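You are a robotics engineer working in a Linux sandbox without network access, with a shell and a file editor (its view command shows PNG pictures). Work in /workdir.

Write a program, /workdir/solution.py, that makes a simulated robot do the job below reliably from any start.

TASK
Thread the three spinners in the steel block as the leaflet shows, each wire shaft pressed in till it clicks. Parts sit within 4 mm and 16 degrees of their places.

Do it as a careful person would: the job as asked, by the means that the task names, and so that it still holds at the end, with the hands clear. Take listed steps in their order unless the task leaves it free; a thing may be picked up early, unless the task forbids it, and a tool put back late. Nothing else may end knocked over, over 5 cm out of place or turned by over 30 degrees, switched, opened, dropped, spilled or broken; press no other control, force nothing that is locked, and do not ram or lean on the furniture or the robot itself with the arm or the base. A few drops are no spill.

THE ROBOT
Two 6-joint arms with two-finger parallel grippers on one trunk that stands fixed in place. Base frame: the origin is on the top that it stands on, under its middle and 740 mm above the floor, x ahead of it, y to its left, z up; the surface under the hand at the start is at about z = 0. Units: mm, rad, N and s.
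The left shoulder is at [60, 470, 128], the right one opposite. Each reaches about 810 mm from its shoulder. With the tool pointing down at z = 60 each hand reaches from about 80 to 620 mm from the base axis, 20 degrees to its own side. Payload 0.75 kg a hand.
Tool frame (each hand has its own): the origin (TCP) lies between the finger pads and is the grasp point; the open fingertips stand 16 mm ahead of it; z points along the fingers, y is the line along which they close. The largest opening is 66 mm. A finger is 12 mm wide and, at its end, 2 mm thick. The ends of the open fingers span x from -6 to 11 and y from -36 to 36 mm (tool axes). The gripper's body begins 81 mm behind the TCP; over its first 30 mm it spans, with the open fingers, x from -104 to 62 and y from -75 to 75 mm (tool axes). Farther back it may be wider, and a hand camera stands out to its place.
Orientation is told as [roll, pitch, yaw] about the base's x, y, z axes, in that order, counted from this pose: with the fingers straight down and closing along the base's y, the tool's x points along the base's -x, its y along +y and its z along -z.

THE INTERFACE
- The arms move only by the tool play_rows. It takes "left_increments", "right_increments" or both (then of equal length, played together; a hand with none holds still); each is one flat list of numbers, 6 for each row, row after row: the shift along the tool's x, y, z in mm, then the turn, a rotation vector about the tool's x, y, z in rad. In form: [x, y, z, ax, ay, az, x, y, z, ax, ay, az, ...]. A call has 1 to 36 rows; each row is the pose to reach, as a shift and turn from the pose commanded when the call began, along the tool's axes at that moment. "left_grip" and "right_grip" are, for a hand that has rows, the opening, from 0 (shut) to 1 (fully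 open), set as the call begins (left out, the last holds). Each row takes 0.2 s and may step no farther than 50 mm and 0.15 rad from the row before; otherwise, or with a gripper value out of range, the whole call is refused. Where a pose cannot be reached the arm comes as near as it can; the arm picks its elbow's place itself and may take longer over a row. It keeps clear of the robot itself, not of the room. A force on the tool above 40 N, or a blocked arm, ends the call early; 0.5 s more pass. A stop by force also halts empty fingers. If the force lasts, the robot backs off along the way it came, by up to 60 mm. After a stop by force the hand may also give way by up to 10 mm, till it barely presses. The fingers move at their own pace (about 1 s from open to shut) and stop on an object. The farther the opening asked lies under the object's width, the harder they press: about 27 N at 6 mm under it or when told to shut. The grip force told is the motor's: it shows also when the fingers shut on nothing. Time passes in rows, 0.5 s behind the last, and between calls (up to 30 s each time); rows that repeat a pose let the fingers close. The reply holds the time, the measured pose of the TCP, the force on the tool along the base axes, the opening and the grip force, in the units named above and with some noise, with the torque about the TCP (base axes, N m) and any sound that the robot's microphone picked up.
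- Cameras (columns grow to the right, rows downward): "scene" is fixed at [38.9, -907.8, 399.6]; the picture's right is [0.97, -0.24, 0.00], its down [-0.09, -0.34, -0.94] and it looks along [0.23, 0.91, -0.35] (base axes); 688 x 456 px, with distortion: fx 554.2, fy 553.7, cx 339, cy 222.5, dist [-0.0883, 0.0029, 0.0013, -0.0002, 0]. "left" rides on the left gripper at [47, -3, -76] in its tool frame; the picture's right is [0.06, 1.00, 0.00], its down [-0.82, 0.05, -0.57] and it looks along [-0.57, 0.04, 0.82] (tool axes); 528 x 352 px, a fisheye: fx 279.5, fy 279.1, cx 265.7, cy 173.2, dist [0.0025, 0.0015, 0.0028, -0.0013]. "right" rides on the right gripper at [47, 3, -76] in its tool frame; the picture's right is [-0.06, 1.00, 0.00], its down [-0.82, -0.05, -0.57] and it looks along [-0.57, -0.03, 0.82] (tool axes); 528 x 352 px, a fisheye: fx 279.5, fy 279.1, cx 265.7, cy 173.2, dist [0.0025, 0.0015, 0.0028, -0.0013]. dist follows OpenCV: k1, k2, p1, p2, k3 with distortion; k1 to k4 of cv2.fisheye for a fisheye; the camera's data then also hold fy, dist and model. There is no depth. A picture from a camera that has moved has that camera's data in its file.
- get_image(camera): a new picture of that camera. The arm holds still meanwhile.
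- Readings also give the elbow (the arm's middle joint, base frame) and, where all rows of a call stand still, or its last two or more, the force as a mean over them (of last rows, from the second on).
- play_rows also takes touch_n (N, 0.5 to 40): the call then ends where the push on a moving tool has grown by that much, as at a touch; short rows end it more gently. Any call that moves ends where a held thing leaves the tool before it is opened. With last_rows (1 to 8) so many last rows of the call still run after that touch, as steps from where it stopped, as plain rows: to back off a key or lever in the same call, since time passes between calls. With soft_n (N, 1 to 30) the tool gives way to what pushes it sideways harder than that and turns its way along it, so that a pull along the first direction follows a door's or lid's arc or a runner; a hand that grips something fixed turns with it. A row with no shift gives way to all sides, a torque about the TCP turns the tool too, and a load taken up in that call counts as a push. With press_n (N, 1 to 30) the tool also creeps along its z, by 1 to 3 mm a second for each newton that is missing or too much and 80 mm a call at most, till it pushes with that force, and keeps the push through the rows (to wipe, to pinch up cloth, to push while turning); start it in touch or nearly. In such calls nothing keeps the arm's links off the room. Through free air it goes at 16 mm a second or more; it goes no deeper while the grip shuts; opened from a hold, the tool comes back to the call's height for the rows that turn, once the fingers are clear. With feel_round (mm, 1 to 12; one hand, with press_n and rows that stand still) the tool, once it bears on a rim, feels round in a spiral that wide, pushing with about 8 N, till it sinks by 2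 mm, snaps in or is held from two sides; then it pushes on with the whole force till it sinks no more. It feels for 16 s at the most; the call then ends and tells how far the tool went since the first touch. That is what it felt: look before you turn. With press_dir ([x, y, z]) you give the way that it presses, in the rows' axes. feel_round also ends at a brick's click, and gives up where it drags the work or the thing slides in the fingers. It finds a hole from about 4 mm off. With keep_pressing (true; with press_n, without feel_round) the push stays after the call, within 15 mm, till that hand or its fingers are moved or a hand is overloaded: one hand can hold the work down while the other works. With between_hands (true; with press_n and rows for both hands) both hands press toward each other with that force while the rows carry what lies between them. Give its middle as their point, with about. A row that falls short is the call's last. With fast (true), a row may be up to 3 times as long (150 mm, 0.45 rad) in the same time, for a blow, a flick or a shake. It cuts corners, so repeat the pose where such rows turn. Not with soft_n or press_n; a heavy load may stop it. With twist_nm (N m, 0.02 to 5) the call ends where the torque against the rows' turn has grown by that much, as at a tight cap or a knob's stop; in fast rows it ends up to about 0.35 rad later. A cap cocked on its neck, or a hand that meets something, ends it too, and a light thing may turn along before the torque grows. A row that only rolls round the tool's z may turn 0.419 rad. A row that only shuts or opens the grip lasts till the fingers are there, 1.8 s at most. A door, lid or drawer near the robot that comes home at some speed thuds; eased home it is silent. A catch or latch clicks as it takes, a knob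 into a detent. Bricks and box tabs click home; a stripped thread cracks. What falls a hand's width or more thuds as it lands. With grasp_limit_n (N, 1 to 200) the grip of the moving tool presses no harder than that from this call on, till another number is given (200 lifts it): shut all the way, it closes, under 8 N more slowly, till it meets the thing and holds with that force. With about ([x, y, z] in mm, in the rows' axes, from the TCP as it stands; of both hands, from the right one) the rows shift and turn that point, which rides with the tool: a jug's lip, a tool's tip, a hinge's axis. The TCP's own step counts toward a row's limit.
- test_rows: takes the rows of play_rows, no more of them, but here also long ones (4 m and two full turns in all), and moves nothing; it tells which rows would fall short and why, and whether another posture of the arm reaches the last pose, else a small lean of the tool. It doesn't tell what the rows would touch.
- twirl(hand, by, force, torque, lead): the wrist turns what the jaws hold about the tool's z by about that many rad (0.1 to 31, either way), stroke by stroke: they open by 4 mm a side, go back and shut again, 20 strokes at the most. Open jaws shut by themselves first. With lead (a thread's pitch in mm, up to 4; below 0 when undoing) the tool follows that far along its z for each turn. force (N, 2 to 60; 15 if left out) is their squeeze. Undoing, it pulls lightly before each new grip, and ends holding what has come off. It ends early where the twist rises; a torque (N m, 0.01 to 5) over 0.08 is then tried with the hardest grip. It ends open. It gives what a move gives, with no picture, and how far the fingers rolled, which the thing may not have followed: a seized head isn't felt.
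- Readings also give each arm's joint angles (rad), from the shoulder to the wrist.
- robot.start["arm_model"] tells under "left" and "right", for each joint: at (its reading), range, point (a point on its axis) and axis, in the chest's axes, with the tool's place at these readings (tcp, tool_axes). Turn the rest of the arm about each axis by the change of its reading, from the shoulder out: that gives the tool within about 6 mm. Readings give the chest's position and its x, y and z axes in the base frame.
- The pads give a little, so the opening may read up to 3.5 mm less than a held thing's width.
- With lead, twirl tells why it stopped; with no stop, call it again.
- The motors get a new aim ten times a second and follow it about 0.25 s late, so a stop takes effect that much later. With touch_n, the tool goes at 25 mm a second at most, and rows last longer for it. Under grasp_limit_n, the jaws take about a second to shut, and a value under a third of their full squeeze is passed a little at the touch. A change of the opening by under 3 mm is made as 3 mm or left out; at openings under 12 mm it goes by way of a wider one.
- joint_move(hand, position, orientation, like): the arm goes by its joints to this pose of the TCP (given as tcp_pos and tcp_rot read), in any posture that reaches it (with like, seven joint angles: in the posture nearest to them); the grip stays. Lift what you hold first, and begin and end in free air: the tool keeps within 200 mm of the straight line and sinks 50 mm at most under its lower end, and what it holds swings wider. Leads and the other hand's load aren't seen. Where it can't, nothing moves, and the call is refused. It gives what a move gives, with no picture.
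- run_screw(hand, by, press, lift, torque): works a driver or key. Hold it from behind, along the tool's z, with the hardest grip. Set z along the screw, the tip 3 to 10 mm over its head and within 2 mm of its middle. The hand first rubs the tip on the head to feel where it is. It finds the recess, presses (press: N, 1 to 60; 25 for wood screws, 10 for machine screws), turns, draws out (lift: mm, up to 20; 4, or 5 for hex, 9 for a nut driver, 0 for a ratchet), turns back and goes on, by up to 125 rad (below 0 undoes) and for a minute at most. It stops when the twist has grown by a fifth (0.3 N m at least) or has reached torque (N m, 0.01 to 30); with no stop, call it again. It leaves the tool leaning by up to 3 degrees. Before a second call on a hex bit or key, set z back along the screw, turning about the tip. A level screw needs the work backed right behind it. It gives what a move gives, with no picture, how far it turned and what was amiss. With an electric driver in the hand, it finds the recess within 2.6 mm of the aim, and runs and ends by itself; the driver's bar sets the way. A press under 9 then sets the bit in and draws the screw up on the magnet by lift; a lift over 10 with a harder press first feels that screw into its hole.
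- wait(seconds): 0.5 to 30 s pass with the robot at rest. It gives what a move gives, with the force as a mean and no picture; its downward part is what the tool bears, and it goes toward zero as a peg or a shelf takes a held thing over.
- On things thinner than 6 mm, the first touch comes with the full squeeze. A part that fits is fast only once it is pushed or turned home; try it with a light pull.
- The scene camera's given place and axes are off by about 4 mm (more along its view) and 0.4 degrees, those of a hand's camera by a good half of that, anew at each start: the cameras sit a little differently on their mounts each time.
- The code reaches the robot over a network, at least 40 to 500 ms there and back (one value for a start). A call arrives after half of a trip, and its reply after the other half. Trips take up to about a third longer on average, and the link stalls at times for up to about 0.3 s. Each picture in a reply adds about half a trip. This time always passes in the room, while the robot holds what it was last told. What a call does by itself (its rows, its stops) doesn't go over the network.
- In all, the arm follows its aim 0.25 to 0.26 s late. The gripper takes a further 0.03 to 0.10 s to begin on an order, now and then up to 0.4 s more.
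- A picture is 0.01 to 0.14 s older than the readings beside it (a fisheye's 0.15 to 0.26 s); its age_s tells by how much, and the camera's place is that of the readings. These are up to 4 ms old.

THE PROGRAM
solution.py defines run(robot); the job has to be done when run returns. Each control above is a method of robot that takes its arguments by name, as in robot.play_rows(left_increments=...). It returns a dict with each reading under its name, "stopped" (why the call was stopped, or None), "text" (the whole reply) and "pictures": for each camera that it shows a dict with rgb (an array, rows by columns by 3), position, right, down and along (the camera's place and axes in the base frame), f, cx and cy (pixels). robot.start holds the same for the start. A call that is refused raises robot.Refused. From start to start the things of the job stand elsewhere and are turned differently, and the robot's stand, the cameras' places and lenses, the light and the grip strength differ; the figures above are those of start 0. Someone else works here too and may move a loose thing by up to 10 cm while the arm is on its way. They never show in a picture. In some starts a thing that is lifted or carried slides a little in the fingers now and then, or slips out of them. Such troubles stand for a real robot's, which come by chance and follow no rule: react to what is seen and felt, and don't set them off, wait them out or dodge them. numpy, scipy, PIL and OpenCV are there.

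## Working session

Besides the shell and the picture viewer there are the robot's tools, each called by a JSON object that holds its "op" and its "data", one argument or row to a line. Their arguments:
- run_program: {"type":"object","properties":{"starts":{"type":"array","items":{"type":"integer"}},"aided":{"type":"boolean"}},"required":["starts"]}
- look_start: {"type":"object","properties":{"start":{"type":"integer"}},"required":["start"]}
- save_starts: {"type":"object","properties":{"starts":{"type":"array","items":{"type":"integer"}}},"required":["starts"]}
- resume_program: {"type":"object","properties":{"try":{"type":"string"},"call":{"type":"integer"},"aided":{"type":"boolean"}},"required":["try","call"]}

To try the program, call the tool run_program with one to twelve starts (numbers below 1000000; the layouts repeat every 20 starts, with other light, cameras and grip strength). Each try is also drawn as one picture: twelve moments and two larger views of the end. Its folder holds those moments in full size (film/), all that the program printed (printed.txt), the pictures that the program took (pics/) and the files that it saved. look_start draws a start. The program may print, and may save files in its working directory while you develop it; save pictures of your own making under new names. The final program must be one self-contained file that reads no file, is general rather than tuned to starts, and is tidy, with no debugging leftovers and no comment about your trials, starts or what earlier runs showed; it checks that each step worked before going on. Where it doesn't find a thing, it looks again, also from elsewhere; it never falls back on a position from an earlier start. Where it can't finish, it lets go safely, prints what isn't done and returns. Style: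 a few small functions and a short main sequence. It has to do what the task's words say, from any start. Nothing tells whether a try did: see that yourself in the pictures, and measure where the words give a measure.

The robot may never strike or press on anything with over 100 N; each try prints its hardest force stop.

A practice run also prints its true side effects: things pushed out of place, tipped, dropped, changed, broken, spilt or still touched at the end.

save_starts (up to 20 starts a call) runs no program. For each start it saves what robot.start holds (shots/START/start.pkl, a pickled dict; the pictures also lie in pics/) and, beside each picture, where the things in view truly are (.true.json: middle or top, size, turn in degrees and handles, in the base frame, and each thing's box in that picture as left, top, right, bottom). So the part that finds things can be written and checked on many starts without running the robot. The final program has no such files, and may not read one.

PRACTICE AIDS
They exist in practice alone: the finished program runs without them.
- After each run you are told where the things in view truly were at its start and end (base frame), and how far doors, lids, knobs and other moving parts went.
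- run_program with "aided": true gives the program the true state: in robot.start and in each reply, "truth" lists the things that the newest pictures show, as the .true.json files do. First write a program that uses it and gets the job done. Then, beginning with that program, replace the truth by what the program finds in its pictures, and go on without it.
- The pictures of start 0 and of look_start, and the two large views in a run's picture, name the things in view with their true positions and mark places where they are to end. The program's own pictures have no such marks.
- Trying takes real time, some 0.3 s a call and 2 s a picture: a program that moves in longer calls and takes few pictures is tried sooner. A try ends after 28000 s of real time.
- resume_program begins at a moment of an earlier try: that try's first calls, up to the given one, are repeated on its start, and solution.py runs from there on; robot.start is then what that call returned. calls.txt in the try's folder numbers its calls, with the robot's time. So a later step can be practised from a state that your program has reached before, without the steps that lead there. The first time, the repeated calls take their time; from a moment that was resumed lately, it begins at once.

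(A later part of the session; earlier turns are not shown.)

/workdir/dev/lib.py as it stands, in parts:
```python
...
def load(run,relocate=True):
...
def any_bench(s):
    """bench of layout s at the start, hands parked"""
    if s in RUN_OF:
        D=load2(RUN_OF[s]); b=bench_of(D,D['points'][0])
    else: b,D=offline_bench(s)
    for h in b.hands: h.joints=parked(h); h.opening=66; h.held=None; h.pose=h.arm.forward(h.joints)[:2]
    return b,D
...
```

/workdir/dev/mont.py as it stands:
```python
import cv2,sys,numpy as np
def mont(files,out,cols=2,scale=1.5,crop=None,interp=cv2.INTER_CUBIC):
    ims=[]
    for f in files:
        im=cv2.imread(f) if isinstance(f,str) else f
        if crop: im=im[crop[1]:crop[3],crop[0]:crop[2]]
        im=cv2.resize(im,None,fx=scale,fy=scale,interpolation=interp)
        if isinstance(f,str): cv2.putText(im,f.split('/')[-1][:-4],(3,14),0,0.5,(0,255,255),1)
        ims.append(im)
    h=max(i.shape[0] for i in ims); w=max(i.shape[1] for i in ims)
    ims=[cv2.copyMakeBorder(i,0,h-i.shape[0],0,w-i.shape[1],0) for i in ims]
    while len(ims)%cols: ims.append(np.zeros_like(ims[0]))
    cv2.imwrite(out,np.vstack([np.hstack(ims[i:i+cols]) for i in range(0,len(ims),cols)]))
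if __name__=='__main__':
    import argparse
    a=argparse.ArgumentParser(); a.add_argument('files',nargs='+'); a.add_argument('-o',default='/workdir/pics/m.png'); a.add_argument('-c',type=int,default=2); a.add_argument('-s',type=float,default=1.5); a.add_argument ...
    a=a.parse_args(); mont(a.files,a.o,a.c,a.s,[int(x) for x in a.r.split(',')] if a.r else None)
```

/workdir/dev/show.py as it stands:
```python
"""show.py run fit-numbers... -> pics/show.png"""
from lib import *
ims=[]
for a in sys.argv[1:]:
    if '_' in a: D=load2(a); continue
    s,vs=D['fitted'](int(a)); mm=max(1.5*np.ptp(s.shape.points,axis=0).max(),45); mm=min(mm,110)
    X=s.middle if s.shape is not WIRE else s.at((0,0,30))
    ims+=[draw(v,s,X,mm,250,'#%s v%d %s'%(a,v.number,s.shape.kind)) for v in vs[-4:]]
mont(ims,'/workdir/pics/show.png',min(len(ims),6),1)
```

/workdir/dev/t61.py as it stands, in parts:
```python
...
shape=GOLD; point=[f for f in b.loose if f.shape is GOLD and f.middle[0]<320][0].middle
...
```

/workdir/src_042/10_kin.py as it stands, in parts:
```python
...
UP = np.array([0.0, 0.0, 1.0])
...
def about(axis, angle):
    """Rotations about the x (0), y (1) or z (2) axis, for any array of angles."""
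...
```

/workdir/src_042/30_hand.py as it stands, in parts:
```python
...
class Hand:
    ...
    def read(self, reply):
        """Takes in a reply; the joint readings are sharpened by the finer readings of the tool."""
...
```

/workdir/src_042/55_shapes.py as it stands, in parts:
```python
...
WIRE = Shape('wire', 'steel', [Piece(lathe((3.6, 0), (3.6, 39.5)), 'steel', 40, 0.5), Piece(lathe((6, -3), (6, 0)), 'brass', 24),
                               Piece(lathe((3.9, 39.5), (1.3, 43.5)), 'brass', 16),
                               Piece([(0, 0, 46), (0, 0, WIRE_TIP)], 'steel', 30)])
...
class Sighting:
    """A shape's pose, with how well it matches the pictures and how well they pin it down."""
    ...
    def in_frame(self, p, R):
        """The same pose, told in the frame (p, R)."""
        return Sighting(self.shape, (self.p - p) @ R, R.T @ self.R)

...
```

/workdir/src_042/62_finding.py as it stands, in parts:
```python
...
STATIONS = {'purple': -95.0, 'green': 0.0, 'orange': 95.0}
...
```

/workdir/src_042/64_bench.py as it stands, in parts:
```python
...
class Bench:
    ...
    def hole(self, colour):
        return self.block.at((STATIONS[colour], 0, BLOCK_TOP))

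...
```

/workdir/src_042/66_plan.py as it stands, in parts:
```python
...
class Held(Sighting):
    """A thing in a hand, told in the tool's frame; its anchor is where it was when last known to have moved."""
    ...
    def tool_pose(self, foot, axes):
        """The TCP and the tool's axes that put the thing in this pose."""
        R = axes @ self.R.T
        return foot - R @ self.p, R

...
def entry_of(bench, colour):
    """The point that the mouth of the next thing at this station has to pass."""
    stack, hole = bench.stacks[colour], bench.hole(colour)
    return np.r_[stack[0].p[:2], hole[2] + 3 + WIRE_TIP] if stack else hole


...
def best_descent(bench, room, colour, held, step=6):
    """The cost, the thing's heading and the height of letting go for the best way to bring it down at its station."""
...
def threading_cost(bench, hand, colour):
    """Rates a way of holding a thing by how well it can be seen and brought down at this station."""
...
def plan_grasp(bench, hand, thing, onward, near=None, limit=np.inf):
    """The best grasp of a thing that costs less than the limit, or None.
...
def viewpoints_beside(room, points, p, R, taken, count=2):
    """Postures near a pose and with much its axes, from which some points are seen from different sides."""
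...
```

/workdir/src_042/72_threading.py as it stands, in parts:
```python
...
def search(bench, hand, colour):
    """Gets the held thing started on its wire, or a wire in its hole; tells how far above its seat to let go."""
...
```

```bash
cd /workdir; cat src/55_shapes.py
```

```text
# ---------------------------------------------------------------- what the things look like

# Mean and spread of log brightness, log red/green and log green/blue, with the table as the grey of 125.
MATERIALS = {
    'grey': ((-0.10, 0.00, 0.00), (0.35, 0.03, 0.035)),
    'wood': ((0.02, 0.17, 0.31), (0.28, 0.035, 0.07)),
    'white': ((0.40, 0.02, 0.03), (0.18, 0.03, 0.045)),
    'black': ((-0.90, 0.07, 0.09), (0.32, 0.07, 0.11)),
    'brass': ((-0.32, 0.25, 0.77), (0.38, 0.06, 0.17)),
    'purple': ((-0.45, 0.30, -0.57), (0.40, 0.08, 0.17)),
    'green': ((-0.64, -0.28, 0.90), (0.42, 0.11, 0.25)),
    'orange': ((-0.66, 0.66, 0.68), (0.42, 0.11, 0.22)),
    'red': ((-0.50, 0.93, 0.14), (0.32, 0.19, 0.10)),
    'yellow': ((-0.06, 0.14, 1.05), (0.25, 0.035, 0.22)),
}


def colour_features(rgb):
    red, green, blue = np.moveaxis(np.log((rgb + 8.0) / 133), -1, 0)
    return np.stack([(red + green + blue) / 3, red - green, green - blue], -1)


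def belief_tables():
    """For each material, how sure a colour (in steps of 4) is to be of it."""
    grid = colour_features(np.mgrid[2:256:4, 2:256:4, 2:256:4].reshape(3, -1).T)
    odds = {name: (1 + (((grid - mean) / spread) ** 2).sum(1) / 8) ** -5.5 / np.prod(spread)
            for name, (mean, spread) in MATERIALS.items()}
    total = sum(odds.values())
    tables = {name: (o / total).astype(np.float32) for name, o in odds.items()}
    tables['steel'] = tables['grey'] + tables['white'] + 0.5 * tables['black']
    tables['silver'], tables['pearl'] = 0.3 * tables['grey'] + tables['white'], tables['white']
    return tables


BELIEF = belief_tables()
# In the shade these are as grey as the room, and only a faint edge round a smooth inside tells them.
PALE = ('silver', 'pearl')


def belief(rgb, material, shade=1.0):
    """How sure each colour is to be of a material that may be so many times darker than in the open."""
    steps = [np.clip(rgb * gain, 0, 255).astype(np.int32) >> 2 for gain in {1.0, shade ** 0.5, shade}]
    return np.max([BELIEF[material][(s[..., 0] << 12) + (s[..., 1] << 6) + s[..., 2]] for s in steps], 0)


class Piece:
    """A convex piece of a thing, and at how many spots its outline is looked for.

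    A piece that faces one way is a mark on the surface; one of two points is a thin line.
    """

    def __init__(self, points, material, spots, weight=1.0, faces=None):
        self.points, self.material, self.spots = np.asarray(points, float), material, spots
        self.weight, self.faces = weight, faces
        self.hull = ConvexHull(self.points) if faces is None and len(points) > 2 else None

    def skin(self):
        """Small balls all over its surface."""
        if len(self.points) == 2:
            return rod(*self.points, 1.0, 3.0)
        corners = self.points[self.hull.simplices]
        points = np.linspace(corners, np.roll(corners, 1, 1), 12).reshape(-1, 3)
        points = points[np.unique(points // 4.5, axis=0, return_index=True)[1]]
        return np.c_[points, np.full(len(points), 0.5)]


def lathe(*profile):
    """Points of a body that is round about z, from (radius, height) pairs."""
    angle = np.arange(24) * np.pi / 12
    return np.vstack([np.c_[r * np.cos(angle + k / 8), r * np.sin(angle + k / 8), np.full(24, z)]
                      for k, (r, z) in enumerate(profile)])


def holes(height):
    return [Piece(lathe((2.0, z)), 'hole', 10, 0.5, faces) for z, faces in ((height - 0.5, UP), (0.5, -UP))]


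def spoon():
    """Points of the blade's egg-shaped lens; it hangs toward +x."""
    ring, angle = np.repeat([1.0, 0.75, -0.75], 40), np.tile(np.arange(40) * np.pi / 20, 3)
    along, across = abs(ring) * np.cos(angle), abs(ring) * np.sin(angle)
    flat = np.c_[1.8 * np.sign(ring) * np.sqrt(1 - ring ** 2), 16.05 * across * (1 + 0.21 * along), -22.9 * (1 + along)]
    return flat @ about(1, -0.39).T + [8.87, 0, 8.3]


class Shape:
    """A kind of thing: its pieces in its own frame, whose z runs up the hole from the lower mouth."""

    def __init__(self, kind, colour, pieces):
        self.kind, self.colour, self.pieces = kind, colour, pieces
        self.points = np.vstack([piece.points for piece in pieces])
        self.middle = (pieces[0].points.min(0) + pieces[0].points.max(0)) / 2
        self.sure_score = 0.36 if pieces[0].material in PALE else 0.17 if kind == 'wire' else 0.25
        self.balls = np.vstack([np.zeros((0, 4))] + [piece.skin() for piece in pieces if piece.faces is None])

    def __str__(self):
        return f'{self.colour} {self.kind}'


def bead(colour):
    height, material = np.linspace(-6, 6, 11), 'pearl' if colour == 'white' else colour
    return Shape('bead', colour, [Piece(lathe(*zip(np.sqrt(6.6 ** 2 - height ** 2), height + 6)), material, 32)] + holes(12))


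def skirt(colour):
    return Shape('skirt', colour, [Piece(lathe((15.4, 2.3), (15.1, 11), (12.2, 23), (7.9, 34)), colour, 48, 0.2),
                                   Piece(lathe((7.35, 34), (7.35, 46.5), (6.4, 48)), colour, 32)] + holes(48)[:1])


def blade(colour):
    return Shape('blade', colour, [Piece(spoon(), 'brass' if colour == 'gold' else 'silver', 60),
                                   Piece(lathe((3.9, 0), (3.9, 11.8)), 'brass', 28)] + holes(11.8))


WEIGHT = Shape('weight', 'brass', [Piece(lathe((5.6, 0), (6.55, 2), (6.8, 6), (6.75, 12.5), (5.9, 19.4), (3.7, 25.3)), 'brass', 44)] + holes(25.3))
WIRE_TIP, EYE_END = 141.0, -17.0
WIRE = Shape('wire', 'steel', [Piece(lathe((3.6, 0), (3.6, 39.5)), 'steel', 40, 0.5), Piece(lathe((6, -3), (6, 0)), 'brass', 24),
                               Piece(lathe((3.9, 39.5), (1.3, 43.5)), 'brass', 16),
                               Piece([(0, 0, 46), (0, 0, WIRE_TIP)], 'steel', 30)])


# ---------------------------------------------------------------- fitting a shape's outline to pictures

FAN = np.stack([f(np.arange(48) * np.pi / 24) for f in (np.cos, np.sin)], 1)


def outline(shape, eyes):
    """Spots on a shape's outline as seen from these eyes (in its frame), their outward normals and their weights."""
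    ahead = unit(unit(shape.points - eyes[:, None]).mean(1))
    aside = unit(np.cross(ahead, [0.31, 0.52, 0.8]))
    fan = FAN @ np.stack([aside, np.cross(ahead, aside)], 1)
    each = np.arange(len(eyes))[:, None]

    def flat(points):
        rays = points - eyes[:, None]
        return rays / np.maximum(rays @ ahead[..., None], 1.0)

    spots, normals, limits = [], [], []
    for piece in shape.pieces:
        reach = flat(piece.points) @ flip(fan)
        corners = piece.points[reach.argmax(1)]
        sides = np.roll(corners, -1, 1) - corners
        length = np.linalg.norm(flat(corners + sides) - flat(corners), axis=-1) + 1e-12
        ends = length.cumsum(1)
        at = (np.arange(piece.spots) + 0.5) / piece.spots * ends[:, -1:]
        k = (at[..., None] > ends[:, None]).sum(-1)
        spots.append(corners[each, k] + sides[each, k] * (1 - (ends[each, k] - at) / length[each, k])[..., None])
        normals.append(unit(np.cross(sides[each, k], spots[-1] - eyes[:, None])))
        limits.append(reach.max(1)[:, None] + 0.002)
    weights = []
    for piece, on_piece in zip(shape.pieces, spots):
        reach = flat(on_piece) @ flip(fan)
        weight = np.full(on_piece.shape[:2], piece.weight)
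        if piece.faces is not None:
            weight *= unit(eyes[:, None] - on_piece) @ piece.faces > 0.3
        for other, limit in zip(shape.pieces, limits):
            if other is not piece and other.hull:
                if piece.faces is None or not np.isclose(other.points[:, 2], piece.points[0, 2], atol=0.6).any():
                    weight *= ~(reach < limit).all(-1)
        weights.append(weight)
    return np.concatenate(spots, 1), np.concatenate(normals, 1), np.concatenate(weights, 1)


def edge_signs(piece, colours, shade):
    """How much each step (of 0.6 pixels) along the normals looks like this piece's outline, from 0 to 1."""
    bright = colours[..., 4:-4, :].mean(-1) + 30
    if len(piece.points) == 2:
        colours = ndimage.uniform_filter1d(colours, 3, axis=1)
        left, right = (colours[..., 4:-4, :] - colours[..., s, :] for s in (slice(None, -8), slice(8, None)))
        ridge = np.sqrt(np.maximum((left * right).sum(-1), 0)) / bright
        return ridge ** 2 / (ridge ** 2 + 0.15 ** 2)
    change = colours[..., 5:-3, :] - colours[..., 3:-5, :]
    if piece.material == 'hole':
        edge = np.maximum(change.mean(-1), 0) / bright
        return edge ** 2 / (edge ** 2 + 0.15 ** 2)
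    edge, pale = np.linalg.norm(change, axis=-1) / bright, piece.material in PALE
    own = belief(colours, 'steel' if pale else piece.material, shade)
    inside, outside = (own[..., :-8] + own[..., 2:-6]) / 2, 0 if pale else (own[..., 8:] + own[..., 6:-2]) / 2
    return edge ** 2 / (edge ** 2 + (0.08 if pale else 0.15) ** 2) * (0.12 + 0.88 * inside) * (1 - 0.7 * outside)


def read_outline(shape, p, R, views, blur, grown, pivot):
    """For each spot of the outline: pose lever, how far out the edge seems (pixels), its trust, its weight, its match."""
    eyes = (np.array([v.p for v in views]) - p) @ R
    spots, normals, weights = outline(shape, eyes)
    pixel = np.linalg.norm(spots - eyes[:, None], axis=-1, keepdims=True) / 280
    reach = int(blur * 2.4 / 0.6) + 1
    steps = 0.6 * np.arange(-reach - 4, reach + 5)
    colours, seen = [], []
    for view, at, out in zip(views, p + spots @ R.T, normals * pixel @ R.T):
        start = view.pixels(at)
        where = (start[:, None] + (steps + grown)[:, None] * (view.pixels(at + out) - start)[:, None]).astype(np.float32)
        colours.append(cv2.remap(view.balanced(), where[..., 0], where[..., 1], cv2.INTER_LINEAR))
        seen.append(cv2.remap(view.uncovered(), where[..., 0], where[..., 1], cv2.INTER_NEAREST))
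    colours, seen, steps = np.array(colours, np.float32), np.array(seen, bool), steps[4:-4]
    parts = np.split(colours, np.cumsum([piece.spots for piece in shape.pieces])[:-1], 1)
    signs = np.concatenate([edge_signs(*pair, views[0].shade) for pair in zip(shape.pieces, parts)], 1) * seen[..., 4:-4]
    weights = weights * seen[..., reach + 2:reach + 7].all(-1)
    odds = signs ** 2 * np.exp(-0.5 * (steps / blur) ** 2) + 1e-9
    total = odds.sum(-1)
    mean = odds @ steps / total
    sharp = np.clip(1 - (odds @ steps ** 2 / total - mean ** 2) / blur ** 2, 0.4, 1)
    levers = np.concatenate([normals, np.cross(spots - pivot, normals)], -1) / pixel
    match = signs[..., reach - 1:reach + 2].max(-1)
    return levers, mean / sharp, sharp * total / (total + 0.03 * blur), weights, match


class Sighting:
    """A shape's pose, with how well it matches the pictures and how well they pin it down."""

    def __init__(self, shape, p, R):
        self.shape, self.p, self.R = shape, np.array(p, float), np.array(R, float)
        self.match, self.score, self.spread = 0.0, 0.0, np.full(6, np.inf)

    def at(self, local):
        return self.p + np.asarray(local, float) @ self.R.T

    def depth_of(self, points):
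        """How far inside the thing each point lies; below zero outside."""
        local = np.c_[(points - self.p) @ self.R, np.ones(len(points))]
        return np.max([-(local @ piece.hull.equations.T).max(1) for piece in self.shape.pieces if piece.hull], 0)

    def in_frame(self, p, R):
        """The same pose, told in the frame (p, R)."""
        return Sighting(self.shape, (self.p - p) @ R, R.T @ self.R)

    def from_frame(self, p, R):
        return Sighting(self.shape, p + R @ self.p, R @ self.R)

    @property
    def balls(self):
        return np.c_[self.at(self.shape.balls[:, :3]), self.shape.balls[:, 3]]

    @property
    def middle(self):
        return self.at(self.shape.middle)

    @property
    def axis(self):
        return self.R[:, 2]

    @property
    def heading(self):
        return np.arctan2(self.R[1, 0], self.R[0, 0])


def fit(guess, views, shift=8.0, swivel=0.4, blurs=(4, 3, 2, 1.5, 1, 1, 1), axes=np.eye(3), pivot=None):
    """The pose near a guess at which the outline meets the edges in the pictures.

    shift and swivel tell how far off the guess may be, along and about the given axes through the pivot.
    """
    shape, pivot = guess.shape, guess.shape.middle if pivot is None else pivot
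    place, R, grown, own = guess.at(pivot), guess.R, 0.0, guess.R.T @ axes
    prior = block_diag(*(own / np.square(leeway) @ own.T for leeway in (shift, swivel)), 0.3 ** -2)
    for blur in blurs:
        levers, offsets, trust, weights, match = read_outline(shape, place - R @ pivot, R, views, blur, grown, pivot)
        levers = np.concatenate([levers, np.ones_like(levers[..., :1])], -1).reshape(-1, 7)
        weighted = levers.T * (trust * weights).ravel() / blur ** 2
        normal = weighted @ levers + prior
        moved = np.r_[(place - guess.at(pivot)) @ guess.R, rotvec(guess.R.T @ R), grown]
        step = np.linalg.solve(normal, weighted @ offsets.ravel() - prior @ moved)
        place, R, grown = place + R @ step[:3], R @ turn(step[3:6]), grown + step[6]
    found = Sighting(shape, place - R @ pivot, R)
    found.match = (match * weights).sum() / (weights.sum() + 2)
    found.spread = np.sqrt(np.diag(np.linalg.inv(normal)))[:6]
    return found


def share_of(material, points, views, shade=1.0):
    """The share of these points (a set for each picture) that show this material."""
    beliefs = []
    for view, own in zip(views, points):
        where = view.pixels(own)[None].astype(np.float32)
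        clear = cv2.remap(view.uncovered(), where, None, cv2.INTER_NEAREST) > 0
        beliefs.extend(belief(cv2.remap(view.balanced(), where, None, cv2.INTER_LINEAR)[clear], material, shade))
    return (np.sum(beliefs) + 0.3) / (len(beliefs) + 1)


def smoothness(seen, rims, views):
    """The share of the spokes of a sighting's main piece along which the brightness changes only gently."""
    middle, gentle = seen.shape.pieces[0].points.mean(0), []
    for view, rim in zip(views, rims):
        where = view.pixels(seen.at(middle + np.linspace(0.1, 0.8, 15)[:, None, None] * (rim - middle))).astype(np.float32)
        steps = abs(np.diff(np.log(cv2.remap(view.balanced(), where, None, cv2.INTER_LINEAR).mean(-1) + 30), axis=0))
        clear = cv2.remap(view.uncovered(), where, None, cv2.INTER_NEAREST).all(0)
        gentle.extend(np.exp(-(steps.max(0) / 0.09) ** 2)[clear])
    return (np.sum(gentle) + 0.5) / (len(gentle) + 1)


def contrast(seen, views):
    """How well a sighting's pieces are filled with their colours, and what lies round the main piece is not."""
    spots, normals, weights = outline(seen.shape, (np.array([v.p for v in views]) - seen.p) @ seen.R)
    main, filled = seen.shape.pieces[0], []
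    for piece, rim in zip(seen.shape.pieces, np.split(spots, np.cumsum([p.spots for p in seen.shape.pieces]), 1)):
        if piece.hull:
            middle = piece.points.mean(0)
            inner = seen.at(middle + np.hstack([0.3 * (rim - middle), 0.7 * (rim - middle)]))
            filled.append(share_of('steel' if piece.material in PALE else piece.material, inner, views, views[0].shade))
    fill = np.prod(filled) ** (1 / len(filled))
    if seen.shape.kind == 'blade':
        sleeve_in_sight = weights[:, main.spots:main.spots + seen.shape.pieces[1].spots].mean()
        fill *= min(0.6 + 1.3 * sleeve_in_sight, 1)
    if main.material in PALE:
        return fill * smoothness(seen, spots[:, :main.spots], views)
    round_it = main.material != 'steel' and share_of(main.material, seen.at(spots + 3 * normals)[:, :main.spots], views)
    return fill * (1 - round_it)


def best_fit(guesses, views, **options):
    """Of the fits that start from these guesses, the one whose outline and colours agree best with the pictures."""
    fits = [fit(guess, views, **options) for guess in guesses]
    for seen in fits:
        seen.score = seen.match * contrast(seen, views)
    return max(fits, key=lambda s: s.score)


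def line_profile(view, points, offsets):
    """The sideways direction, and how clearly a thin line shows at these offsets (mm) beside an upright row of points."""
    aside = unit(np.cross(points[0] - view.p, UP))
    flank = max(1.1, np.linalg.norm(points[0] - view.p) / 100)
    where = [view.pixels(points[:, None] + (offsets + d)[:, None] * aside).astype(np.float32) for d in (0, -flank, flank)]
    line, left, right = (cv2.blur(cv2.remap(view.balanced(), w, None, cv2.INTER_LINEAR).astype(np.float32), (1, 7)) for w in where)
    seen = np.min([cv2.erode(cv2.remap(view.uncovered(), w, None, cv2.INTER_NEAREST), np.ones((7, 1))) for w in where], 0)
    ridge = np.sqrt(np.maximum(((line - left) * (line - right)).sum(-1), 0)) / (line.mean(-1) + 30)
    return aside, (seen * ridge / (ridge + 0.06)).sum(0) / (seen.sum(0) + 8)


def find_line(views, low, high, leeway):
    """How far an upright wire stands from where it is expected, and in how many pictures it shows there."""
    offsets, shifts = np.arange(-8, 8.01, 0.1), grid(np.arange(-5, 5.1, 0.2), np.arange(-5, 5.1, 0.2), 0)
    profiles = [line_profile(view, np.linspace(low, high, 60), offsets) for view in views]
    score = sum(np.interp(shifts @ aside, offsets, profile) for aside, profile in profiles)
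    best = shifts[np.argmax(score - 0.03 * (shifts ** 2).sum(1) / leeway ** 2)]
    normal, pull, count = np.eye(3) / leeway ** 2, np.zeros(3), 0
    for aside, profile in profiles:
        near = abs(offsets - best @ aside) < 0.9
        peak = np.maximum(profile - 0.5 * (profile[near].max() + np.median(profile)), 0) * near
        if profile[near].max() > np.median(profile) + 0.1:
            normal, pull = normal + np.outer(aside, aside) / 0.2 ** 2, pull + aside * (peak @ offsets / peak.sum()) / 0.2 ** 2
            count += 1
    return np.linalg.solve(normal, pull), count


# The tilts (degrees, about the thing's y) at which each kind comes to rest, and the headings tried for each.
RESTS = {'bead': [(0, 1)], 'weight': [(0, 1), (90, 8)], 'skirt': [(0, 1), (100, 8)], 'blade': [(-48, 10), (116, 10)],
         'wire': [(90, 24)]}


def best_views(views, point, count=7, walls=()):
    """The nearest pictures that show this point, clear of the fingers and of some slabs."""
    def shows(view):
        way = unit(view.p - point)
        return ((abs(view.pixels(point) - view.lens.centre) < [250, 162]).all() and np.isinf(view.to_fingers(-way[None], 2.0))[0]
                and all(wall.gap(point + np.arange(8, 80, 4.0)[:, None] * way).min() > 0 for wall in walls))
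    return sorted(filter(shows, views), key=lambda v: np.linalg.norm(v.p - point))[:count]


def identify(shape, point, views):
    """The best pose of a shape whose middle is near this point, however it may lie."""
    pixel = np.mean([np.linalg.norm(v.p - point) for v in views]) / 280
    coarse = np.maximum(np.array([5.0, 4.0, 3.0, 2.0]) / pixel * np.ptp(shape.pieces[0].points, axis=0).max() / 45, 2)
    poses = [about(2, 2 * np.pi * k / count) @ about(1, np.radians(tilt))
             for tilt, count in RESTS[shape.kind] for k in range(count)]
    swivel = 0.01 if shape.kind == 'bead' else 0.4
    rough = [fit(Sighting(shape, point - R @ shape.middle, R), views, swivel=swivel, blurs=[*coarse, 1.5]) for R in poses]
    tipped = abs(np.arccos(np.clip([[s.axis[2], R[2, 2]] for s, R in zip(rough, poses)], -1, 1)) @ [1, -1])
    best = np.argsort([-s.match for s in rough] / (1 + (tipped / 0.7) ** 4))[:4]
    return best_fit([rough[k] for k in best], views, swivel=swivel, blurs=(2, 2, 1.5, 1, 1, 1))


def find_on_wire(shape, seat, heights, views):
    """The best pose of a shape on the upright line through this seat, with its foot near one of these heights."""
    options = dict(shift=(1, 1, 4), swivel=(0.05, 0.05, 0.01) if shape.kind != 'blade' else (0.025, 0.025, 0.2), pivot=6 * UP)
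    guesses = [Sighting(shape, np.r_[seat[:2], z], R) for z in heights
               for R in about(2, np.radians(np.arange(0, 360, 20 if shape.kind == 'blade' else 360)))]
    rough = sorted((fit(guess, views, blurs=(7, 5, 3, 2), **options) for guess in guesses), key=lambda s: -s.match)
    return best_fit(rough[:10], views, blurs=(2, 1.5, 1, 1), **options)


def grain(view, points):
    """The fine pattern of light and dark that a picture shows at a sheet of points; nil where it is covered."""
    where = view.pixels(points).astype(np.float32)
    clear = cv2.erode(cv2.remap(view.uncovered(), where, None, cv2.INTER_NEAREST), np.ones((3, 3))).astype(np.float32)
    bright = np.log(cv2.remap(view.balanced(), where, None, cv2.INTER_LINEAR).mean(-1) + 10).astype(np.float32)
    fine, coarse = (cv2.GaussianBlur(bright * clear, (0, 0), s) / (cv2.GaussianBlur(clear, (0, 0), s) + 1e-3) for s in (0.9, 3.5))
    return np.tanh((fine - coarse) / 0.03) * clear


def has_come_along(before, after, board, point):
    """Whether the part of a board round this point has moved with the hand from one picture to the other."""
    sheet = np.r_[point[:2], BOARD_TOP] + grid(np.arange(-75, 76, 1.5), np.arange(-75, 76, 1.5), 0).reshape(101, 101, 3)
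    first = grain(before, sheet) * (Slab(board.p, board.R, (114, 104, 50)).gap(sheet) < 0)
    seconds = [grain(after, sheet + share * (after.tool_p - before.tool_p)) * (first != 0) for share in (0, 0.6, 0.8, 1)]
    alike = [(first * second).sum() / np.sqrt((first ** 2 * (second != 0)).sum() * (second ** 2).sum() + 100) for second in seconds]
    note('  along', np.array(alike) * 100)  #D
    return seconds[0].any() and max(alike[1:]) > max(alike[0], 0.1) + 0.1
```

```bash
cd /workdir/dev; cat > t83.py <<'E'
from lib import *
import resource,tracemalloc
b,D=any_bench(13); fake=None
h=b.hands[0]
sk=[t for t in b.loose if t.shape.kind=='skirt'][0]
for c in STATIONS: b.stacks[c].append(Sighting(WIRE,b.hole(c)+3*UP,np.eye(3)))
g=plan_grasp(b,h,sk,threading_cost(b,h,'green')); b.loose.remove(sk)
h.held=Held(sk.in_frame(g.p,g.R),g.site); h.opening=13.7
room=b.room(h); print(len(room.balls),len(h.held.load()))
cost,heading,above=best_descent(b,room,'green',h.held); entry=entry_of(b,'green')
p,R=h.held.tool_pose(entry+12*UP,about(2,heading))
tracemalloc.start(); t=time.time()
q=viewpoints_beside(room,entry+np.linspace(-50*UP,0,6),p,R,[],3)
print('peak MB',tracemalloc.get_traced_memory()[1]/1e6,time.time()-t,np.array(q).sum(),resource.getrusage(0).ru_maxrss/1e3)
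E
export OPENBLAS_NUM_THREADS=1; python3 t83.py
```

```text
2208 61
peak MB 784.02307 1.2334754467010498 16.325437859404587 934.804
```

```bash
cd /workdir; grep -n "white bead" -A60 runs/042_start169/log.txt | sed -n 1,75p | cut -c1-190
```

```text
212: 1306 ===== purple white bead cpu 88 calls 535
213: 1306  plan right white bead at [ 236.9 -328.3   22.5] tilt 1 cost 0.4 w13 op26 lean 20 slant 19 pad [ 2.5 10.5]
214: 1320   sharpen white bead score 0.35 match 0.63 moved [ 0.1 -0.7 -2.5] turned 1.5 tilt 0.0 low 20.0 #54
215: 1328   sharpen white bead score 0.31 match 0.61 moved [ 0.4 -0.5 -2.6] turned 1.5 tilt 0.0 low 19.9 #55
216: 1328   replanned right white bead at [ 237.2 -328.6   19.9] tilt 0 cost 0.5 w13 op26 lean 20 slant 20 pad [-0.0 10.5]
217- 1344   shut 11.5 off [-0.1  0.2  0.9] [0.0 0.1 0.3]
218- 1344   in hand y -0.2 #56
219- 1347    lift 4.0 [0.5 0.8 0.0]
220- 1349    lift 8.0 [ 0.7  0.1 -1.0]
221- 1352    lift 12.0 [ 1.6  0.7 -0.6]
222- 1355   along [79.0 19.9 19.1 19.0]
223- 1358    loose score 0.40 match 0.76 moved [-0.6  0.1 -0.6] turned [-0.0 27.4 -0.0] 
224- 1358   held score 0.36 match 0.69 moved [-0.1  0.4 -0.6] turned [-0.4  0.0 -1.5] y 0.39 lean 20 op 11.5 #57
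225- 1358   descent cost 0.1 heading 102 above 1
226- 1372    loose score 0.33 match 0.63 moved [ 0.5 -0.9 -2.2] turned [ 0.2 41.2  0.9] TAKEN
227- 1372   held score 0.33 match 0.63 moved [ 0.5 -0.9 -2.2] turned [ 0.2 41.2  0.9] y -0.85 lean 61 op 11.5 #58
228- 1372   target match 0.30 moved [-1.0 -0.3  0.0] #59
229- 1372   descent cost 0.3 heading 168 above 3
230- 1398   hover [-0.5 -0.3  1.9]
231- 1400    depth 2 [-0.4  0.1  4.2]
232- 1403    loose score 0.44 match 0.84 moved [-0.4  0.9  0.5] turned [-0.0 21.2 -0.3] 
233- 1403   held score 0.43 match 0.83 moved [-0.1  0.7  0.5] turned [ 0.1 -0.0 -0.2] y -0.14 lean 61 op 11.5 #60
234- 1410   hover [ 0.3 -0.3  3.3]
235- 1412    depth 2 [ 0.0 -0.4  0.1]
236- 1415    depth 5.5 [0.2 0.5 3.3]
237- 1418    depth 9.5 [0.1 0.5 6.8]
238- 1421    loose score 0.43 match 0.82 moved [-0.6  0.9  0.6] turned [-0.0  9.6  0.6] 
239- 1421   held score 0.42 match 0.79 moved [-0.1  0.7  0.6] turned [-0.0 -0.0 -0.3] y -0.18 lean 61 op 11.5 #61
240- 1432   hover [ 0.2 -0.1  2.9]
241- 1434    depth 2 [ 0.5 -0.1  4.8]
242- 1437    loose score 0.44 match 0.83 moved [-0.5  0.9  0.7] turned [ -0.2 -10.4  -0.0] 
243- 1437   held score 0.42 match 0.81 moved [-0.1  0.7  0.6] turned [-0.0 -0.0 -0.3] y -0.12 lean 61 op 11.5 #62
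244- 1440   descent cost 0.6 heading 144 above 7
245- 1452    loose score 0.44 match 0.81 moved [-0.5  1.0  0.7] turned [-0.3 25.2 -0.1] 
246- 1452   held score 0.46 match 0.84 moved [-0.1  0.8  0.7] turned [ 0.1 -0.0 -0.3] y -0.02 lean 61 op 11.5 #63
247- 1452   target match 0.30 moved [-0.2 -0.1  0.0] #64
248- 1452   descent cost 0.6 heading 132 above 7
249- 1467   hover [0.2 0.5 3.8]
250- 1470    depth 2 [0.1 0.6 5.0]
251- 1472    loose score 0.39 match 0.81 moved [-0.6  0.9  0.7] turned [ 0.1 -8.9 -0.0] 
252- 1472   held score 0.37 match 0.78 moved [-0.1  0.7  0.6] turned [ 0.0 -0.0 -0.1] y -0.14 lean 61 op 11.5 #65
253- 1480   hover [ 0.5 -0.1  4.0]
254- 1482    depth 2 [ 0.2 -0.6  1.2]
255- 1485    depth 5.5 [ 0.1 -0.7  4.7]
256- 1487    loose score 0.41 match 0.81 moved [-0.5  0.9  0.7] turned [ 0.1 -8.8  0.0] 
257- 1487   held score 0.38 match 0.80 moved [-0.1  0.7  0.6] turned [ 0.1 -0.0 -0.2] y -0.12 lean 61 op 11.5 #66
258- 1503   hover [ 0.0 -0.5  3.1]
259- 1505    depth 2 [0.0 0.0 4.6]
260- 1508    loose score 0.40 match 0.81 moved [-0.5  0.8  0.7] turned [ 0.1 -9.5 -0.0] 
261- 1508   held score 0.38 match 0.78 moved [-0.1  0.7  0.6] turned [ 0.1 -0.0 -0.1] y -0.18 lean 61 op 11.5 #67
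262- 1511   descent cost 0.6 heading 150 above 7
263- 1523    loose score 0.43 match 0.83 moved [-1.0  0.9  1.2] turned [-0.1 -9.4  0.7] 
264- 1523   held score 0.45 match 0.85 moved [-0.1  0.8  0.8] turned [-0.2 -0.0  0.3] y -0.05 lean 61 op 11.5 #68
265- 1523   target match 0.30 moved [-0.0 -0.0  0.0] #69
266- 1523   descent cost 0.6 heading 174 above 3
267- 1542   hover [-0.2 -0.5  2.8]
268- 1544    depth 2 [-0.1  0.4  4.6]
269- 1547    loose score 0.42 match 0.82 moved [-0.3  0.8  0.6] turned [-0.1 21.8  0.1] 
270- 1547   held score 0.39 match 0.78 moved [-0.1  0.7  0.6] turned [ 0.1 -0.0 -0.2] y -0.15 lean 61 op 11.5 #70
271- 1554   hover [0.6 0.1 2.1]
272- 1556    depth 2 [-0.1  1.7  4.3]
273- 1559    loose score 0.41 match 0.80 moved [-0.4  0.9  0.7] turned [ -0.0 -10.9   0.1] 
274- 1559   held score 0.41 match 0.79 moved [-0.1  0.7  0.6] turned [ 0.1 -0.0 -0.2] y -0.15 lean 61 op 11.5 #71
275- 1566   hover [ 0.3 -0.4  2.2]
276- 1568    depth 2 [0.6 0.1 1.2]
--
313: 1703 !!!!! the white bead does not go in ['attempt', 'put_on', 'search']
314- 1708   lay down [151.8 -90.1   5.8] tilt 17
315- 1915   on station score 0.21 match 0.42 off [ 1.0 -4.4  3.2] tilt 3.1 heading -145.3 #81
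316- 1925   on station score 0.40 match 0.45 off [-0.1 -0.4 68.8] tilt 0.4 heading -145.3 #82
317: 1932  plan right white bead at [420.1 -30.7 172.0] tilt 0 cost 1.3 w13 op26 lean 70 slant 70 pad [ 0.0 10.5]
318: 1944   sharpen white bead score 0.15 match 0.23 moved [ 0.0 -4.3 -0.2] turned 0.4 tilt 0.0 low 171.8 #83
319: 1951   sharpen white bead score 0.14 match 0.17 moved [-2.4 -5.9 -2.0] turned 0.4 tilt 0.0 low 170.1 #84
320: 1959   sharpen white bead score 0.14 match 0.17 moved [ 5.5  5.5 -2.5] turned 0.4 tilt 0.0 low 169.5 #85
321: 1959 !!!!! the white bead is not where it was ['attempt', 'fetch', 'pick_up', 'look_and_plan']
```

```bash
cd /workdir; sed -n '313,$p' runs/042_start169/log.txt | grep -v "depth\|hover\|loose score.*] $\|descent" | cut -c1-170 | head -70; cd dev; python3 show.py 042_start169 57 58 60 63
```

```text
 1703 !!!!! the white bead does not go in ['attempt', 'put_on', 'search']
 1708   lay down [151.8 -90.1   5.8] tilt 17
 1915   on station score 0.21 match 0.42 off [ 1.0 -4.4  3.2] tilt 3.1 heading -145.3 #81
 1925   on station score 0.40 match 0.45 off [-0.1 -0.4 68.8] tilt 0.4 heading -145.3 #82
 1932  plan right white bead at [420.1 -30.7 172.0] tilt 0 cost 1.3 w13 op26 lean 70 slant 70 pad [ 0.0 10.5]
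 1944   sharpen white bead score 0.15 match 0.23 moved [ 0.0 -4.3 -0.2] turned 0.4 tilt 0.0 low 171.8 #83
 1951   sharpen white bead score 0.14 match 0.17 moved [-2.4 -5.9 -2.0] turned 0.4 tilt 0.0 low 170.1 #84
 1959   sharpen white bead score 0.14 match 0.17 moved [ 5.5  5.5 -2.5] turned 0.4 tilt 0.0 low 169.5 #85
 1959 !!!!! the white bead is not where it was ['attempt', 'fetch', 'pick_up', 'look_and_plan']
 2161   on station score 0.09 match 0.30 off [ 4.0  0.8 -4.0] tilt 0.5 heading -145.3 #86
 2170   on station score 0.32 match 0.51 off [-1.7 -5.6 39.3] tilt 0.9 heading -145.2 #87
 2177  plan right white bead at [ 232.8 -375.4   22.1] tilt 2 cost 0.3 w13 op26 lean 20 slant 18 pad [-0.0  8.0]
 2188   sharpen white bead score 0.57 match 0.78 moved [-0.0  0.7 -2.0] turned 2.1 tilt 0.0 low 20.1 #88
 2188   replanned right white bead at [ 232.9 -374.5   20.1] tilt 0 cost 0.5 w13 op26 lean 20 slant 20 pad [ 0.0 10.5]
 2202   shut 11.9 off [0.2 0.5 0.3] [ 0.0  0.2 -0.3]
 2202   in hand y -0.5 #89
 2205    lift 6.0 [ 1.0 -0.3  1.8]
 2207    lift 12.0 [ 1.3 -0.6  1.8]
 2210   along [92.8 48.5 33.2 24.7]
 2213   held score 0.24 match 0.53 moved [-0.1  0.0 -0.4] turned [ 0.2 -0.0  0.1] y 0.00 lean 20 op 11.9 #90
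 2227    loose score 0.35 match 0.66 moved [-0.1 -0.7 -1.5] turned [-1.1 32.3  3.0] TAKEN
 2227   held score 0.35 match 0.66 moved [-0.1 -0.7 -1.5] turned [-1.1 32.3  3.0] y -0.75 lean 52 op 11.5 #91
 2227   target match 0.30 moved [0.7 0.2 0.0] #92
 2247   held score 0.43 match 0.80 moved [-0.0  0.6  0.7] turned [-0.0 -0.0  0.3] y -0.15 lean 52 op 11.5 #93
 2266   held score 0.42 match 0.80 moved [-0.0  0.6  0.7] turned [-0.0 -0.0  0.3] y -0.17 lean 52 op 11.5 #94
 2282   held score 0.43 match 0.80 moved [-0.0  0.6  0.7] turned [ 0.0 -0.0  0.3] y -0.19 lean 52 op 11.5 #95
 2297   held score 0.44 match 0.80 moved [-0.0  0.9  0.7] turned [-0.1 -0.0  0.4] y 0.17 lean 52 op 11.5 #96
 2297   target match 0.30 moved [-0.0 -0.4  0.0] #97
 2316   held score 0.44 match 0.80 moved [-0.0  0.7  0.7] turned [0.1 0.0 0.3] y -0.07 lean 52 op 11.5 #98
 2344   held score 0.45 match 0.82 moved [-0.0  0.7  0.7] turned [0.0 0.0 0.1] y -0.10 lean 52 op 11.5 #99
 2363   held score 0.44 match 0.82 moved [-0.0  0.7  0.7] turned [0.1 0.0 0.2] y -0.09 lean 52 op 11.5 #100
 2377   held score 0.45 match 0.82 moved [-0.1  0.9  0.7] turned [-0.0 -0.0  0.4] y 0.13 lean 52 op 11.5 #101
 2377   target match 0.30 moved [-0.0  0.2  0.0] #102
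 2408   held score 0.42 match 0.80 moved [-0.0  0.7  0.6] turned [0.0 0.0 0.2] y -0.09 lean 52 op 11.5 #103
 2423   held score 0.45 match 0.82 moved [-0.0  0.6  0.7] turned [0.1 0.0 0.1] y -0.11 lean 52 op 11.5 #104
 2450   held score 0.45 match 0.82 moved [-0.0  0.7  0.7] turned [0.1 0.0 0.2] y -0.10 lean 52 op 11.5 #105
 2465   held score 0.45 match 0.82 moved [-0.0  0.6  0.7] turned [0.1 0.0 0.2] y -0.10 lean 52 op 11.5 #106
 2480   held score 0.45 match 0.83 moved [-0.1  0.9  0.7] turned [-0.1 -0.0  0.5] y 0.11 lean 52 op 11.5 #107
 2480   target match 0.30 moved [-0.0 -0.3  0.0] #108
 2502   held score 0.45 match 0.83 moved [-0.0  0.7  0.6] turned [0.1 0.0 0.3] y -0.09 lean 52 op 11.5 #109
 2520   held score 0.45 match 0.82 moved [-0.0  0.6  0.7] turned [0.1 0.0 0.2] y -0.12 lean 52 op 11.5 #110
 2548   held score 0.45 match 0.81 moved [-0.0  0.7  0.7] turned [0.0 0.0 0.2] y -0.07 lean 52 op 11.5 #111
 2566   held score 0.45 match 0.82 moved [-0.0  0.6  0.7] turned [0.1 0.0 0.1] y -0.11 lean 52 op 11.5 #112
 2582   held score 0.42 match 0.81 moved [-0.0  0.6  0.7] turned [0.1 0.0 0.3] y -0.12 lean 52 op 11.5 #113
 2586 !!!!! the white bead does not go in ['attempt', 'put_on', 'search']
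 2590   lay down [ 240.0 -120.0    5.0] tilt 0
 2810   on station score 0.09 match 0.28 off [-0.6 -3.4 -4.5] tilt 1.9 heading -145.3 #114
 2819   on station score 0.30 match 0.50 off [ 1.6  0.5 59.7] tilt 1.8 heading -145.3 #115
 2826  plan right white bead at [ 237.1 -118.7    4.4] tilt 1 cost 2.8 w13 op26 lean 30 slant 29 pad [ 0.0 12.5]
 2845   sharpen white bead score 0.32 match 0.36 moved [1.3 0.1 7.7] turned 0.6 tilt 0.0 low 12.1 #116
 2857   sharpen white bead score 0.22 match 0.52 moved [-11.2   4.2 -10.0] turned 57.1 tilt 0.0 low -5.5 #117
 2868   sharpen white bead score 0.25 match 0.57 moved [-10.5   3.7  -9.4] turned 0.6 tilt 0.0 low -4.9 #118
 2868   replanned right white bead at [ 226.5 -114.9   -4.9] tilt 0 cost 7.3 w13 op26 lean 20 slant 20 pad [ 5.0 12.5]
 2882   sharpen white bead score 0.31 match 0.43 moved [ 0.8  5.8 -8.1] turned 0.0 tilt 0.0 low -13.1 #119
 2882 !!!!! the white bead is not where it was ['attempt', 'fetch', 'pick_up', 'look_and_plan']
 3088   on station score 0.18 match 0.47 off [ 0.7 -5.8  0.5] tilt 2.0 heading -145.3 #120
 3097   on station score 0.30 match 0.50 off [-1.4 -5.5 39.1] tilt 0.3 heading -145.3 #121
 3104  plan right white bead at [ 228.2 -117.2    2.3] tilt 0 cost 0.8 w13 op26 lean 20 slant 20 pad [ 5.0 12.5]
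 3118   sharpen white bead score 0.60 match 0.77 moved [ 0.3  1.1 -2.0] turned 0.3 tilt 0.0 low 0.3 #122
 3118   replanned right white bead at [ 228.6 -116.1    0.3] tilt 0 cost 1.7 w13 op26 lean 20 slant 20 pad [ 5.0 12.5]
 3138   shut 12.2 off [0.2 0.1 1.0] [ 0.1 -0.1 -0.0]
 3138   in hand y -0.1 #123
 3140   held score 0.22 match 0.34 moved [ 0.1 -0.1 -0.1] turned [ 0.0  0.0 -0.3] y -0.11 lean 20 op 12.2 #124
 3155   held score 0.28 match 0.61 moved [-0.2  0.3 -0.4] turned [ 0.1  0.0 -1.0] y 0.28 lean 20 op 12.2 #125
 3155   target match 0.30 moved [-0.0  0.7  0.0] #126
 3178   held score 0.31 match 0.61 moved [-0.1  0.2 -0.5] turned [-0.1  0.0 -0.6] y 0.23 lean 20 op 12.2 #127
 3194   held score 0.32 match 0.60 moved [-0.1  0.3 -0.5] turned [-0.1  0.0 -0.6] y 0.26 lean 20 op 12.2 #128
 3218   held score 0.24 match 0.64 moved [-0.2  0.1  0.2] turned [ 0.1  0.0 -0.7] y 0.08 lean 20 op 11.9 #129
 3231   held score 0.19 match 0.60 moved [-0.3  0.2  0.3] turned [-0.0  0.0 -1.3] y 0.17 lean 20 op 11.9 #130
 3231   target match 0.30 moved [ 0.1 -0.2  0.0] #131
```

View /workdir/pics/show.png

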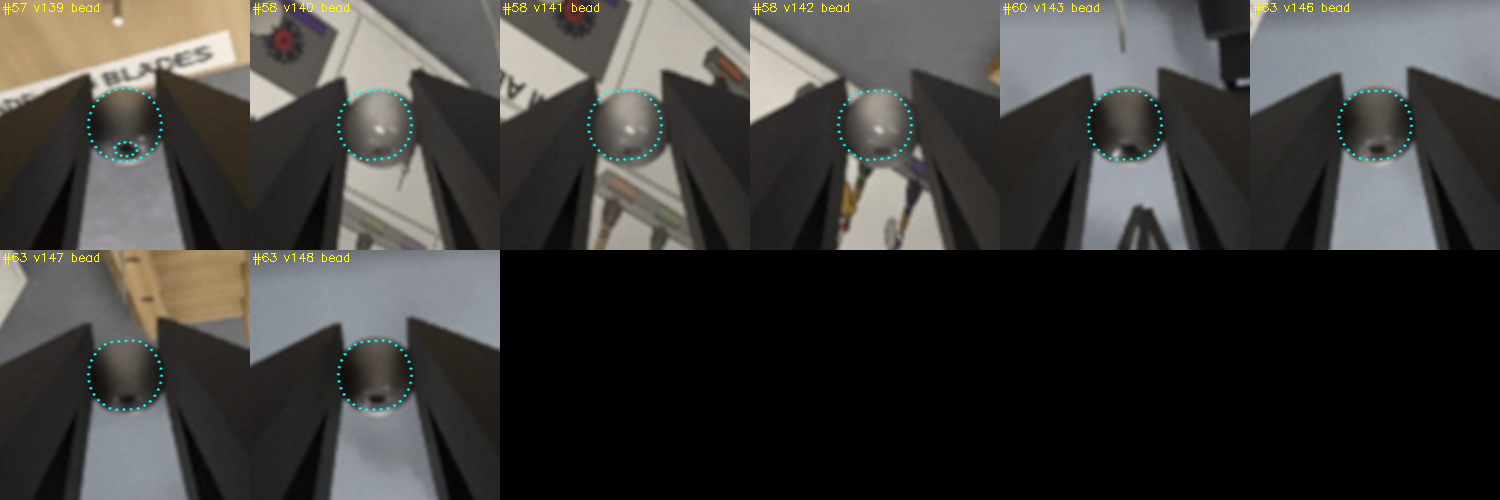

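```bash
cd /workdir; cat > dev/t84.py <<'E'
import glob,re
from collections import Counter
C=Counter()
for f in sorted(glob.glob('/workdir/runs/04[12]_start*/log.txt')+glob.glob('/workdir/runs/034_start*/log.txt')):
    L=open(f).read().splitlines(); part=''; seq=''
    def flush():
        if 'J' in seq: print(f.split('/')[3][:12],part,seq[:230])
    for i,l in enumerate(L):
        w=l.split()
        if len(w)<2: continue
        if '=====' in l: flush(); part=' '.join(w[3:5]); seq=''; C[part.split()[-1]]+=1
        elif 'TAKEN' in l:
            m=re.search(r'moved \[(.*?)\] turned \[(.*?)\]',l); seq+=' J(%s|%s %s)'%(','.join(m[1].split()),m[2].split()[1],re.search('#\d+',L[i+1])[0])
        elif w[1]=='hover': seq+='x'
        elif w[1]=='seated': seq+=' in'
        elif w[1]=='!!!!!': seq+=' !!'
    flush()
print(C)
E
python3 dev/t84.py
```

```text
034_start130 purple skirt  J(-3.9,0.4,3.1|-0.5 #25)x in
034_start138 gold blade x J(-0.5,0.4,-0.8|7.3 #84)x in
041_start144 gold blade  J(0.0,0.5,-0.3|23.0 #99)x in
041_start144 silver blade  J(-1.8,0.5,0.4|-7.8 #115)xxxxxx J(-1.9,0.3,0.9|-32.5 #125) !! !!x in
042_start163 gold blade  J(-0.1,-0.2,-4.5|33.6 #82)x in
042_start169 white bead  J(0.5,-0.9,-2.2|41.2 #58)xxxxxxxxxxxxxxx !! !! J(-0.1,-0.7,-1.5|32.3 #91)xxxxxxxxxxxxxxx !! !!xxxxxxx J(0.9,0.8,-4.1|24.1 #137)xxxx J(-1.6,-0.5,2.8|-3.8 #143) !!xx J(0.3,0.0,-4.9|55.7 #152) J(0.4,-0.4,-4.9|-32.4 #153)x J(-0.7,-2.
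042_start170 purple skirt  J(-3.1,0.2,2.9|1.5 #27)x in
042_start171 orange skirt  J(0.1,0.1,0.2|-39.5 #29)x in
Counter({'bead': 174, 'wire': 93, 'skirt': 90, 'weight': 85, 'blade': 77, '{}': 72, "{'look_first':": 63})/workdir/dev/t84.py:13: SyntaxWarning: invalid escape sequence '\d'
  m=re.search(r'moved \[(.*?)\] turned \[(.*?)\]',l); seq+=' J(%s|%s %s)'%(','.join(m[1].split()),m[2].split()[1],re.search('#\d+',L[i+1])[0])
```

```bash
cd /workdir; for f in runs/03[1-4]_start*/log.txt runs/04[12]_start*/log.txt; do awk -v f=$(echo $f | cut -d/ -f2) '/=====/{p=$3" "$4" "$5} /!!!!!/ && /left the/ {print f, $1, p, substr($0,12,110)} /heard/ && !/snap/ {print f,$1,p,$0}' $f; done | cut -c1-200; cd dev; python3 summ.py 042_start168 042_start171 | grep -B0 -A2 '!!' | cut -c1-260
```

```text
031_start9 1701 orange gold blade  1701    >> heard: thud
032_start13 1989 green gold blade  stopped in row 7 (right hand): the held thing left the tool; the commanded pose is now the measured one ['att
032_start16 953 purple brass weight   953    >> heard: thud
032_start16 953 purple brass weight  stopped in row 12 (left hand): the held thing left the tool; the commanded pose is now the measured one ['sta
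032_start16 1166 purple brass weight  1166    >> heard: thud
032_start16 1166 purple brass weight  stopped in row 7 (left hand): the held thing left the tool; the commanded pose is now the measured one ['star
032_start6 806 green brass weight  stopped in row 6 (left hand): the held thing left the tool; the commanded pose is now the measured one ['atte
034_start130 1598 orange gold blade  the gold blade has left the fingers ['attempt', 'fetch', 'pick_up', 'sight_held']
034_start130 2114 orange gold blade  stopped in row 4 (right hand): the held thing left the tool; the commanded pose is now the measured one ['att
034_start139 808 orange brass weight   808    >> heard: thud, thud
041_start140 1257 purple brass weight  stopped in row 7 (left hand): the held thing left the tool; the commanded pose is now the measured one ['atte
042_start168 554 green green skirt  stopped in row 9 (left hand): the held thing left the tool; the commanded pose is now the measured one ['atte
042_start168 1956 green gold blade  stopped in row 9 (right hand): the held thing left the tool; the commanded pose is now the measured one ['att
  527 green green skirt      S.50#25(l40) <stopped in row 9 (left hand):> !!stopped in row 9 (left
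       S.53#27(l40) h.54 h.53 T.30 x in O.48[1.7 ]#32
  849 purple purple skirt    S.50#33(l40) h.42 h.50 T.30 x in O.46[1.5 ]#38
--
 1839 green gold blade       shift S.42#91(r-110) h.19 S.35#94(r80) h.28 <stopped in row 9 (right hand):> !!stopped in row 9 (right
       O.00[-4.9 -97]#97 O.01[-5.4 47]#98 shift S.37#99(r120) h.63 S.32#102(r90) h.37 h.71 T.30 xxx in O.59[1.1 123]#109
 2384 align green {}         turn-123 S.47#110(l10) O.41[1.1 0]#112
--
 3036 purple red bead        S.65#146(r10) !!something holds the hand back
       S.67#147(r20) h.59 h.65 T.30 x in O.68[2.4 ]#152
 3320 align purple {'look_first': O.44[1.1 2]#153
--
  134 orange steel wire      S.17#0(l45) !!something holds the hand back
       S.28#1(l45) h.29 h.31 T.74 x in O.19[-0.2 ]#6
  480 purple steel wire      S.28#7(l45) h.30 h.38 T.64 xxx T.69 xx in O.25[0.1 ]#18
--
 2130 orange gold blade      S.58#100(r20) !!something holds the hand back
       S.46#101(r-20) h.36 h.33 T.30 x in O.52[0.6 1]#106
 2501 align orange {}       
```

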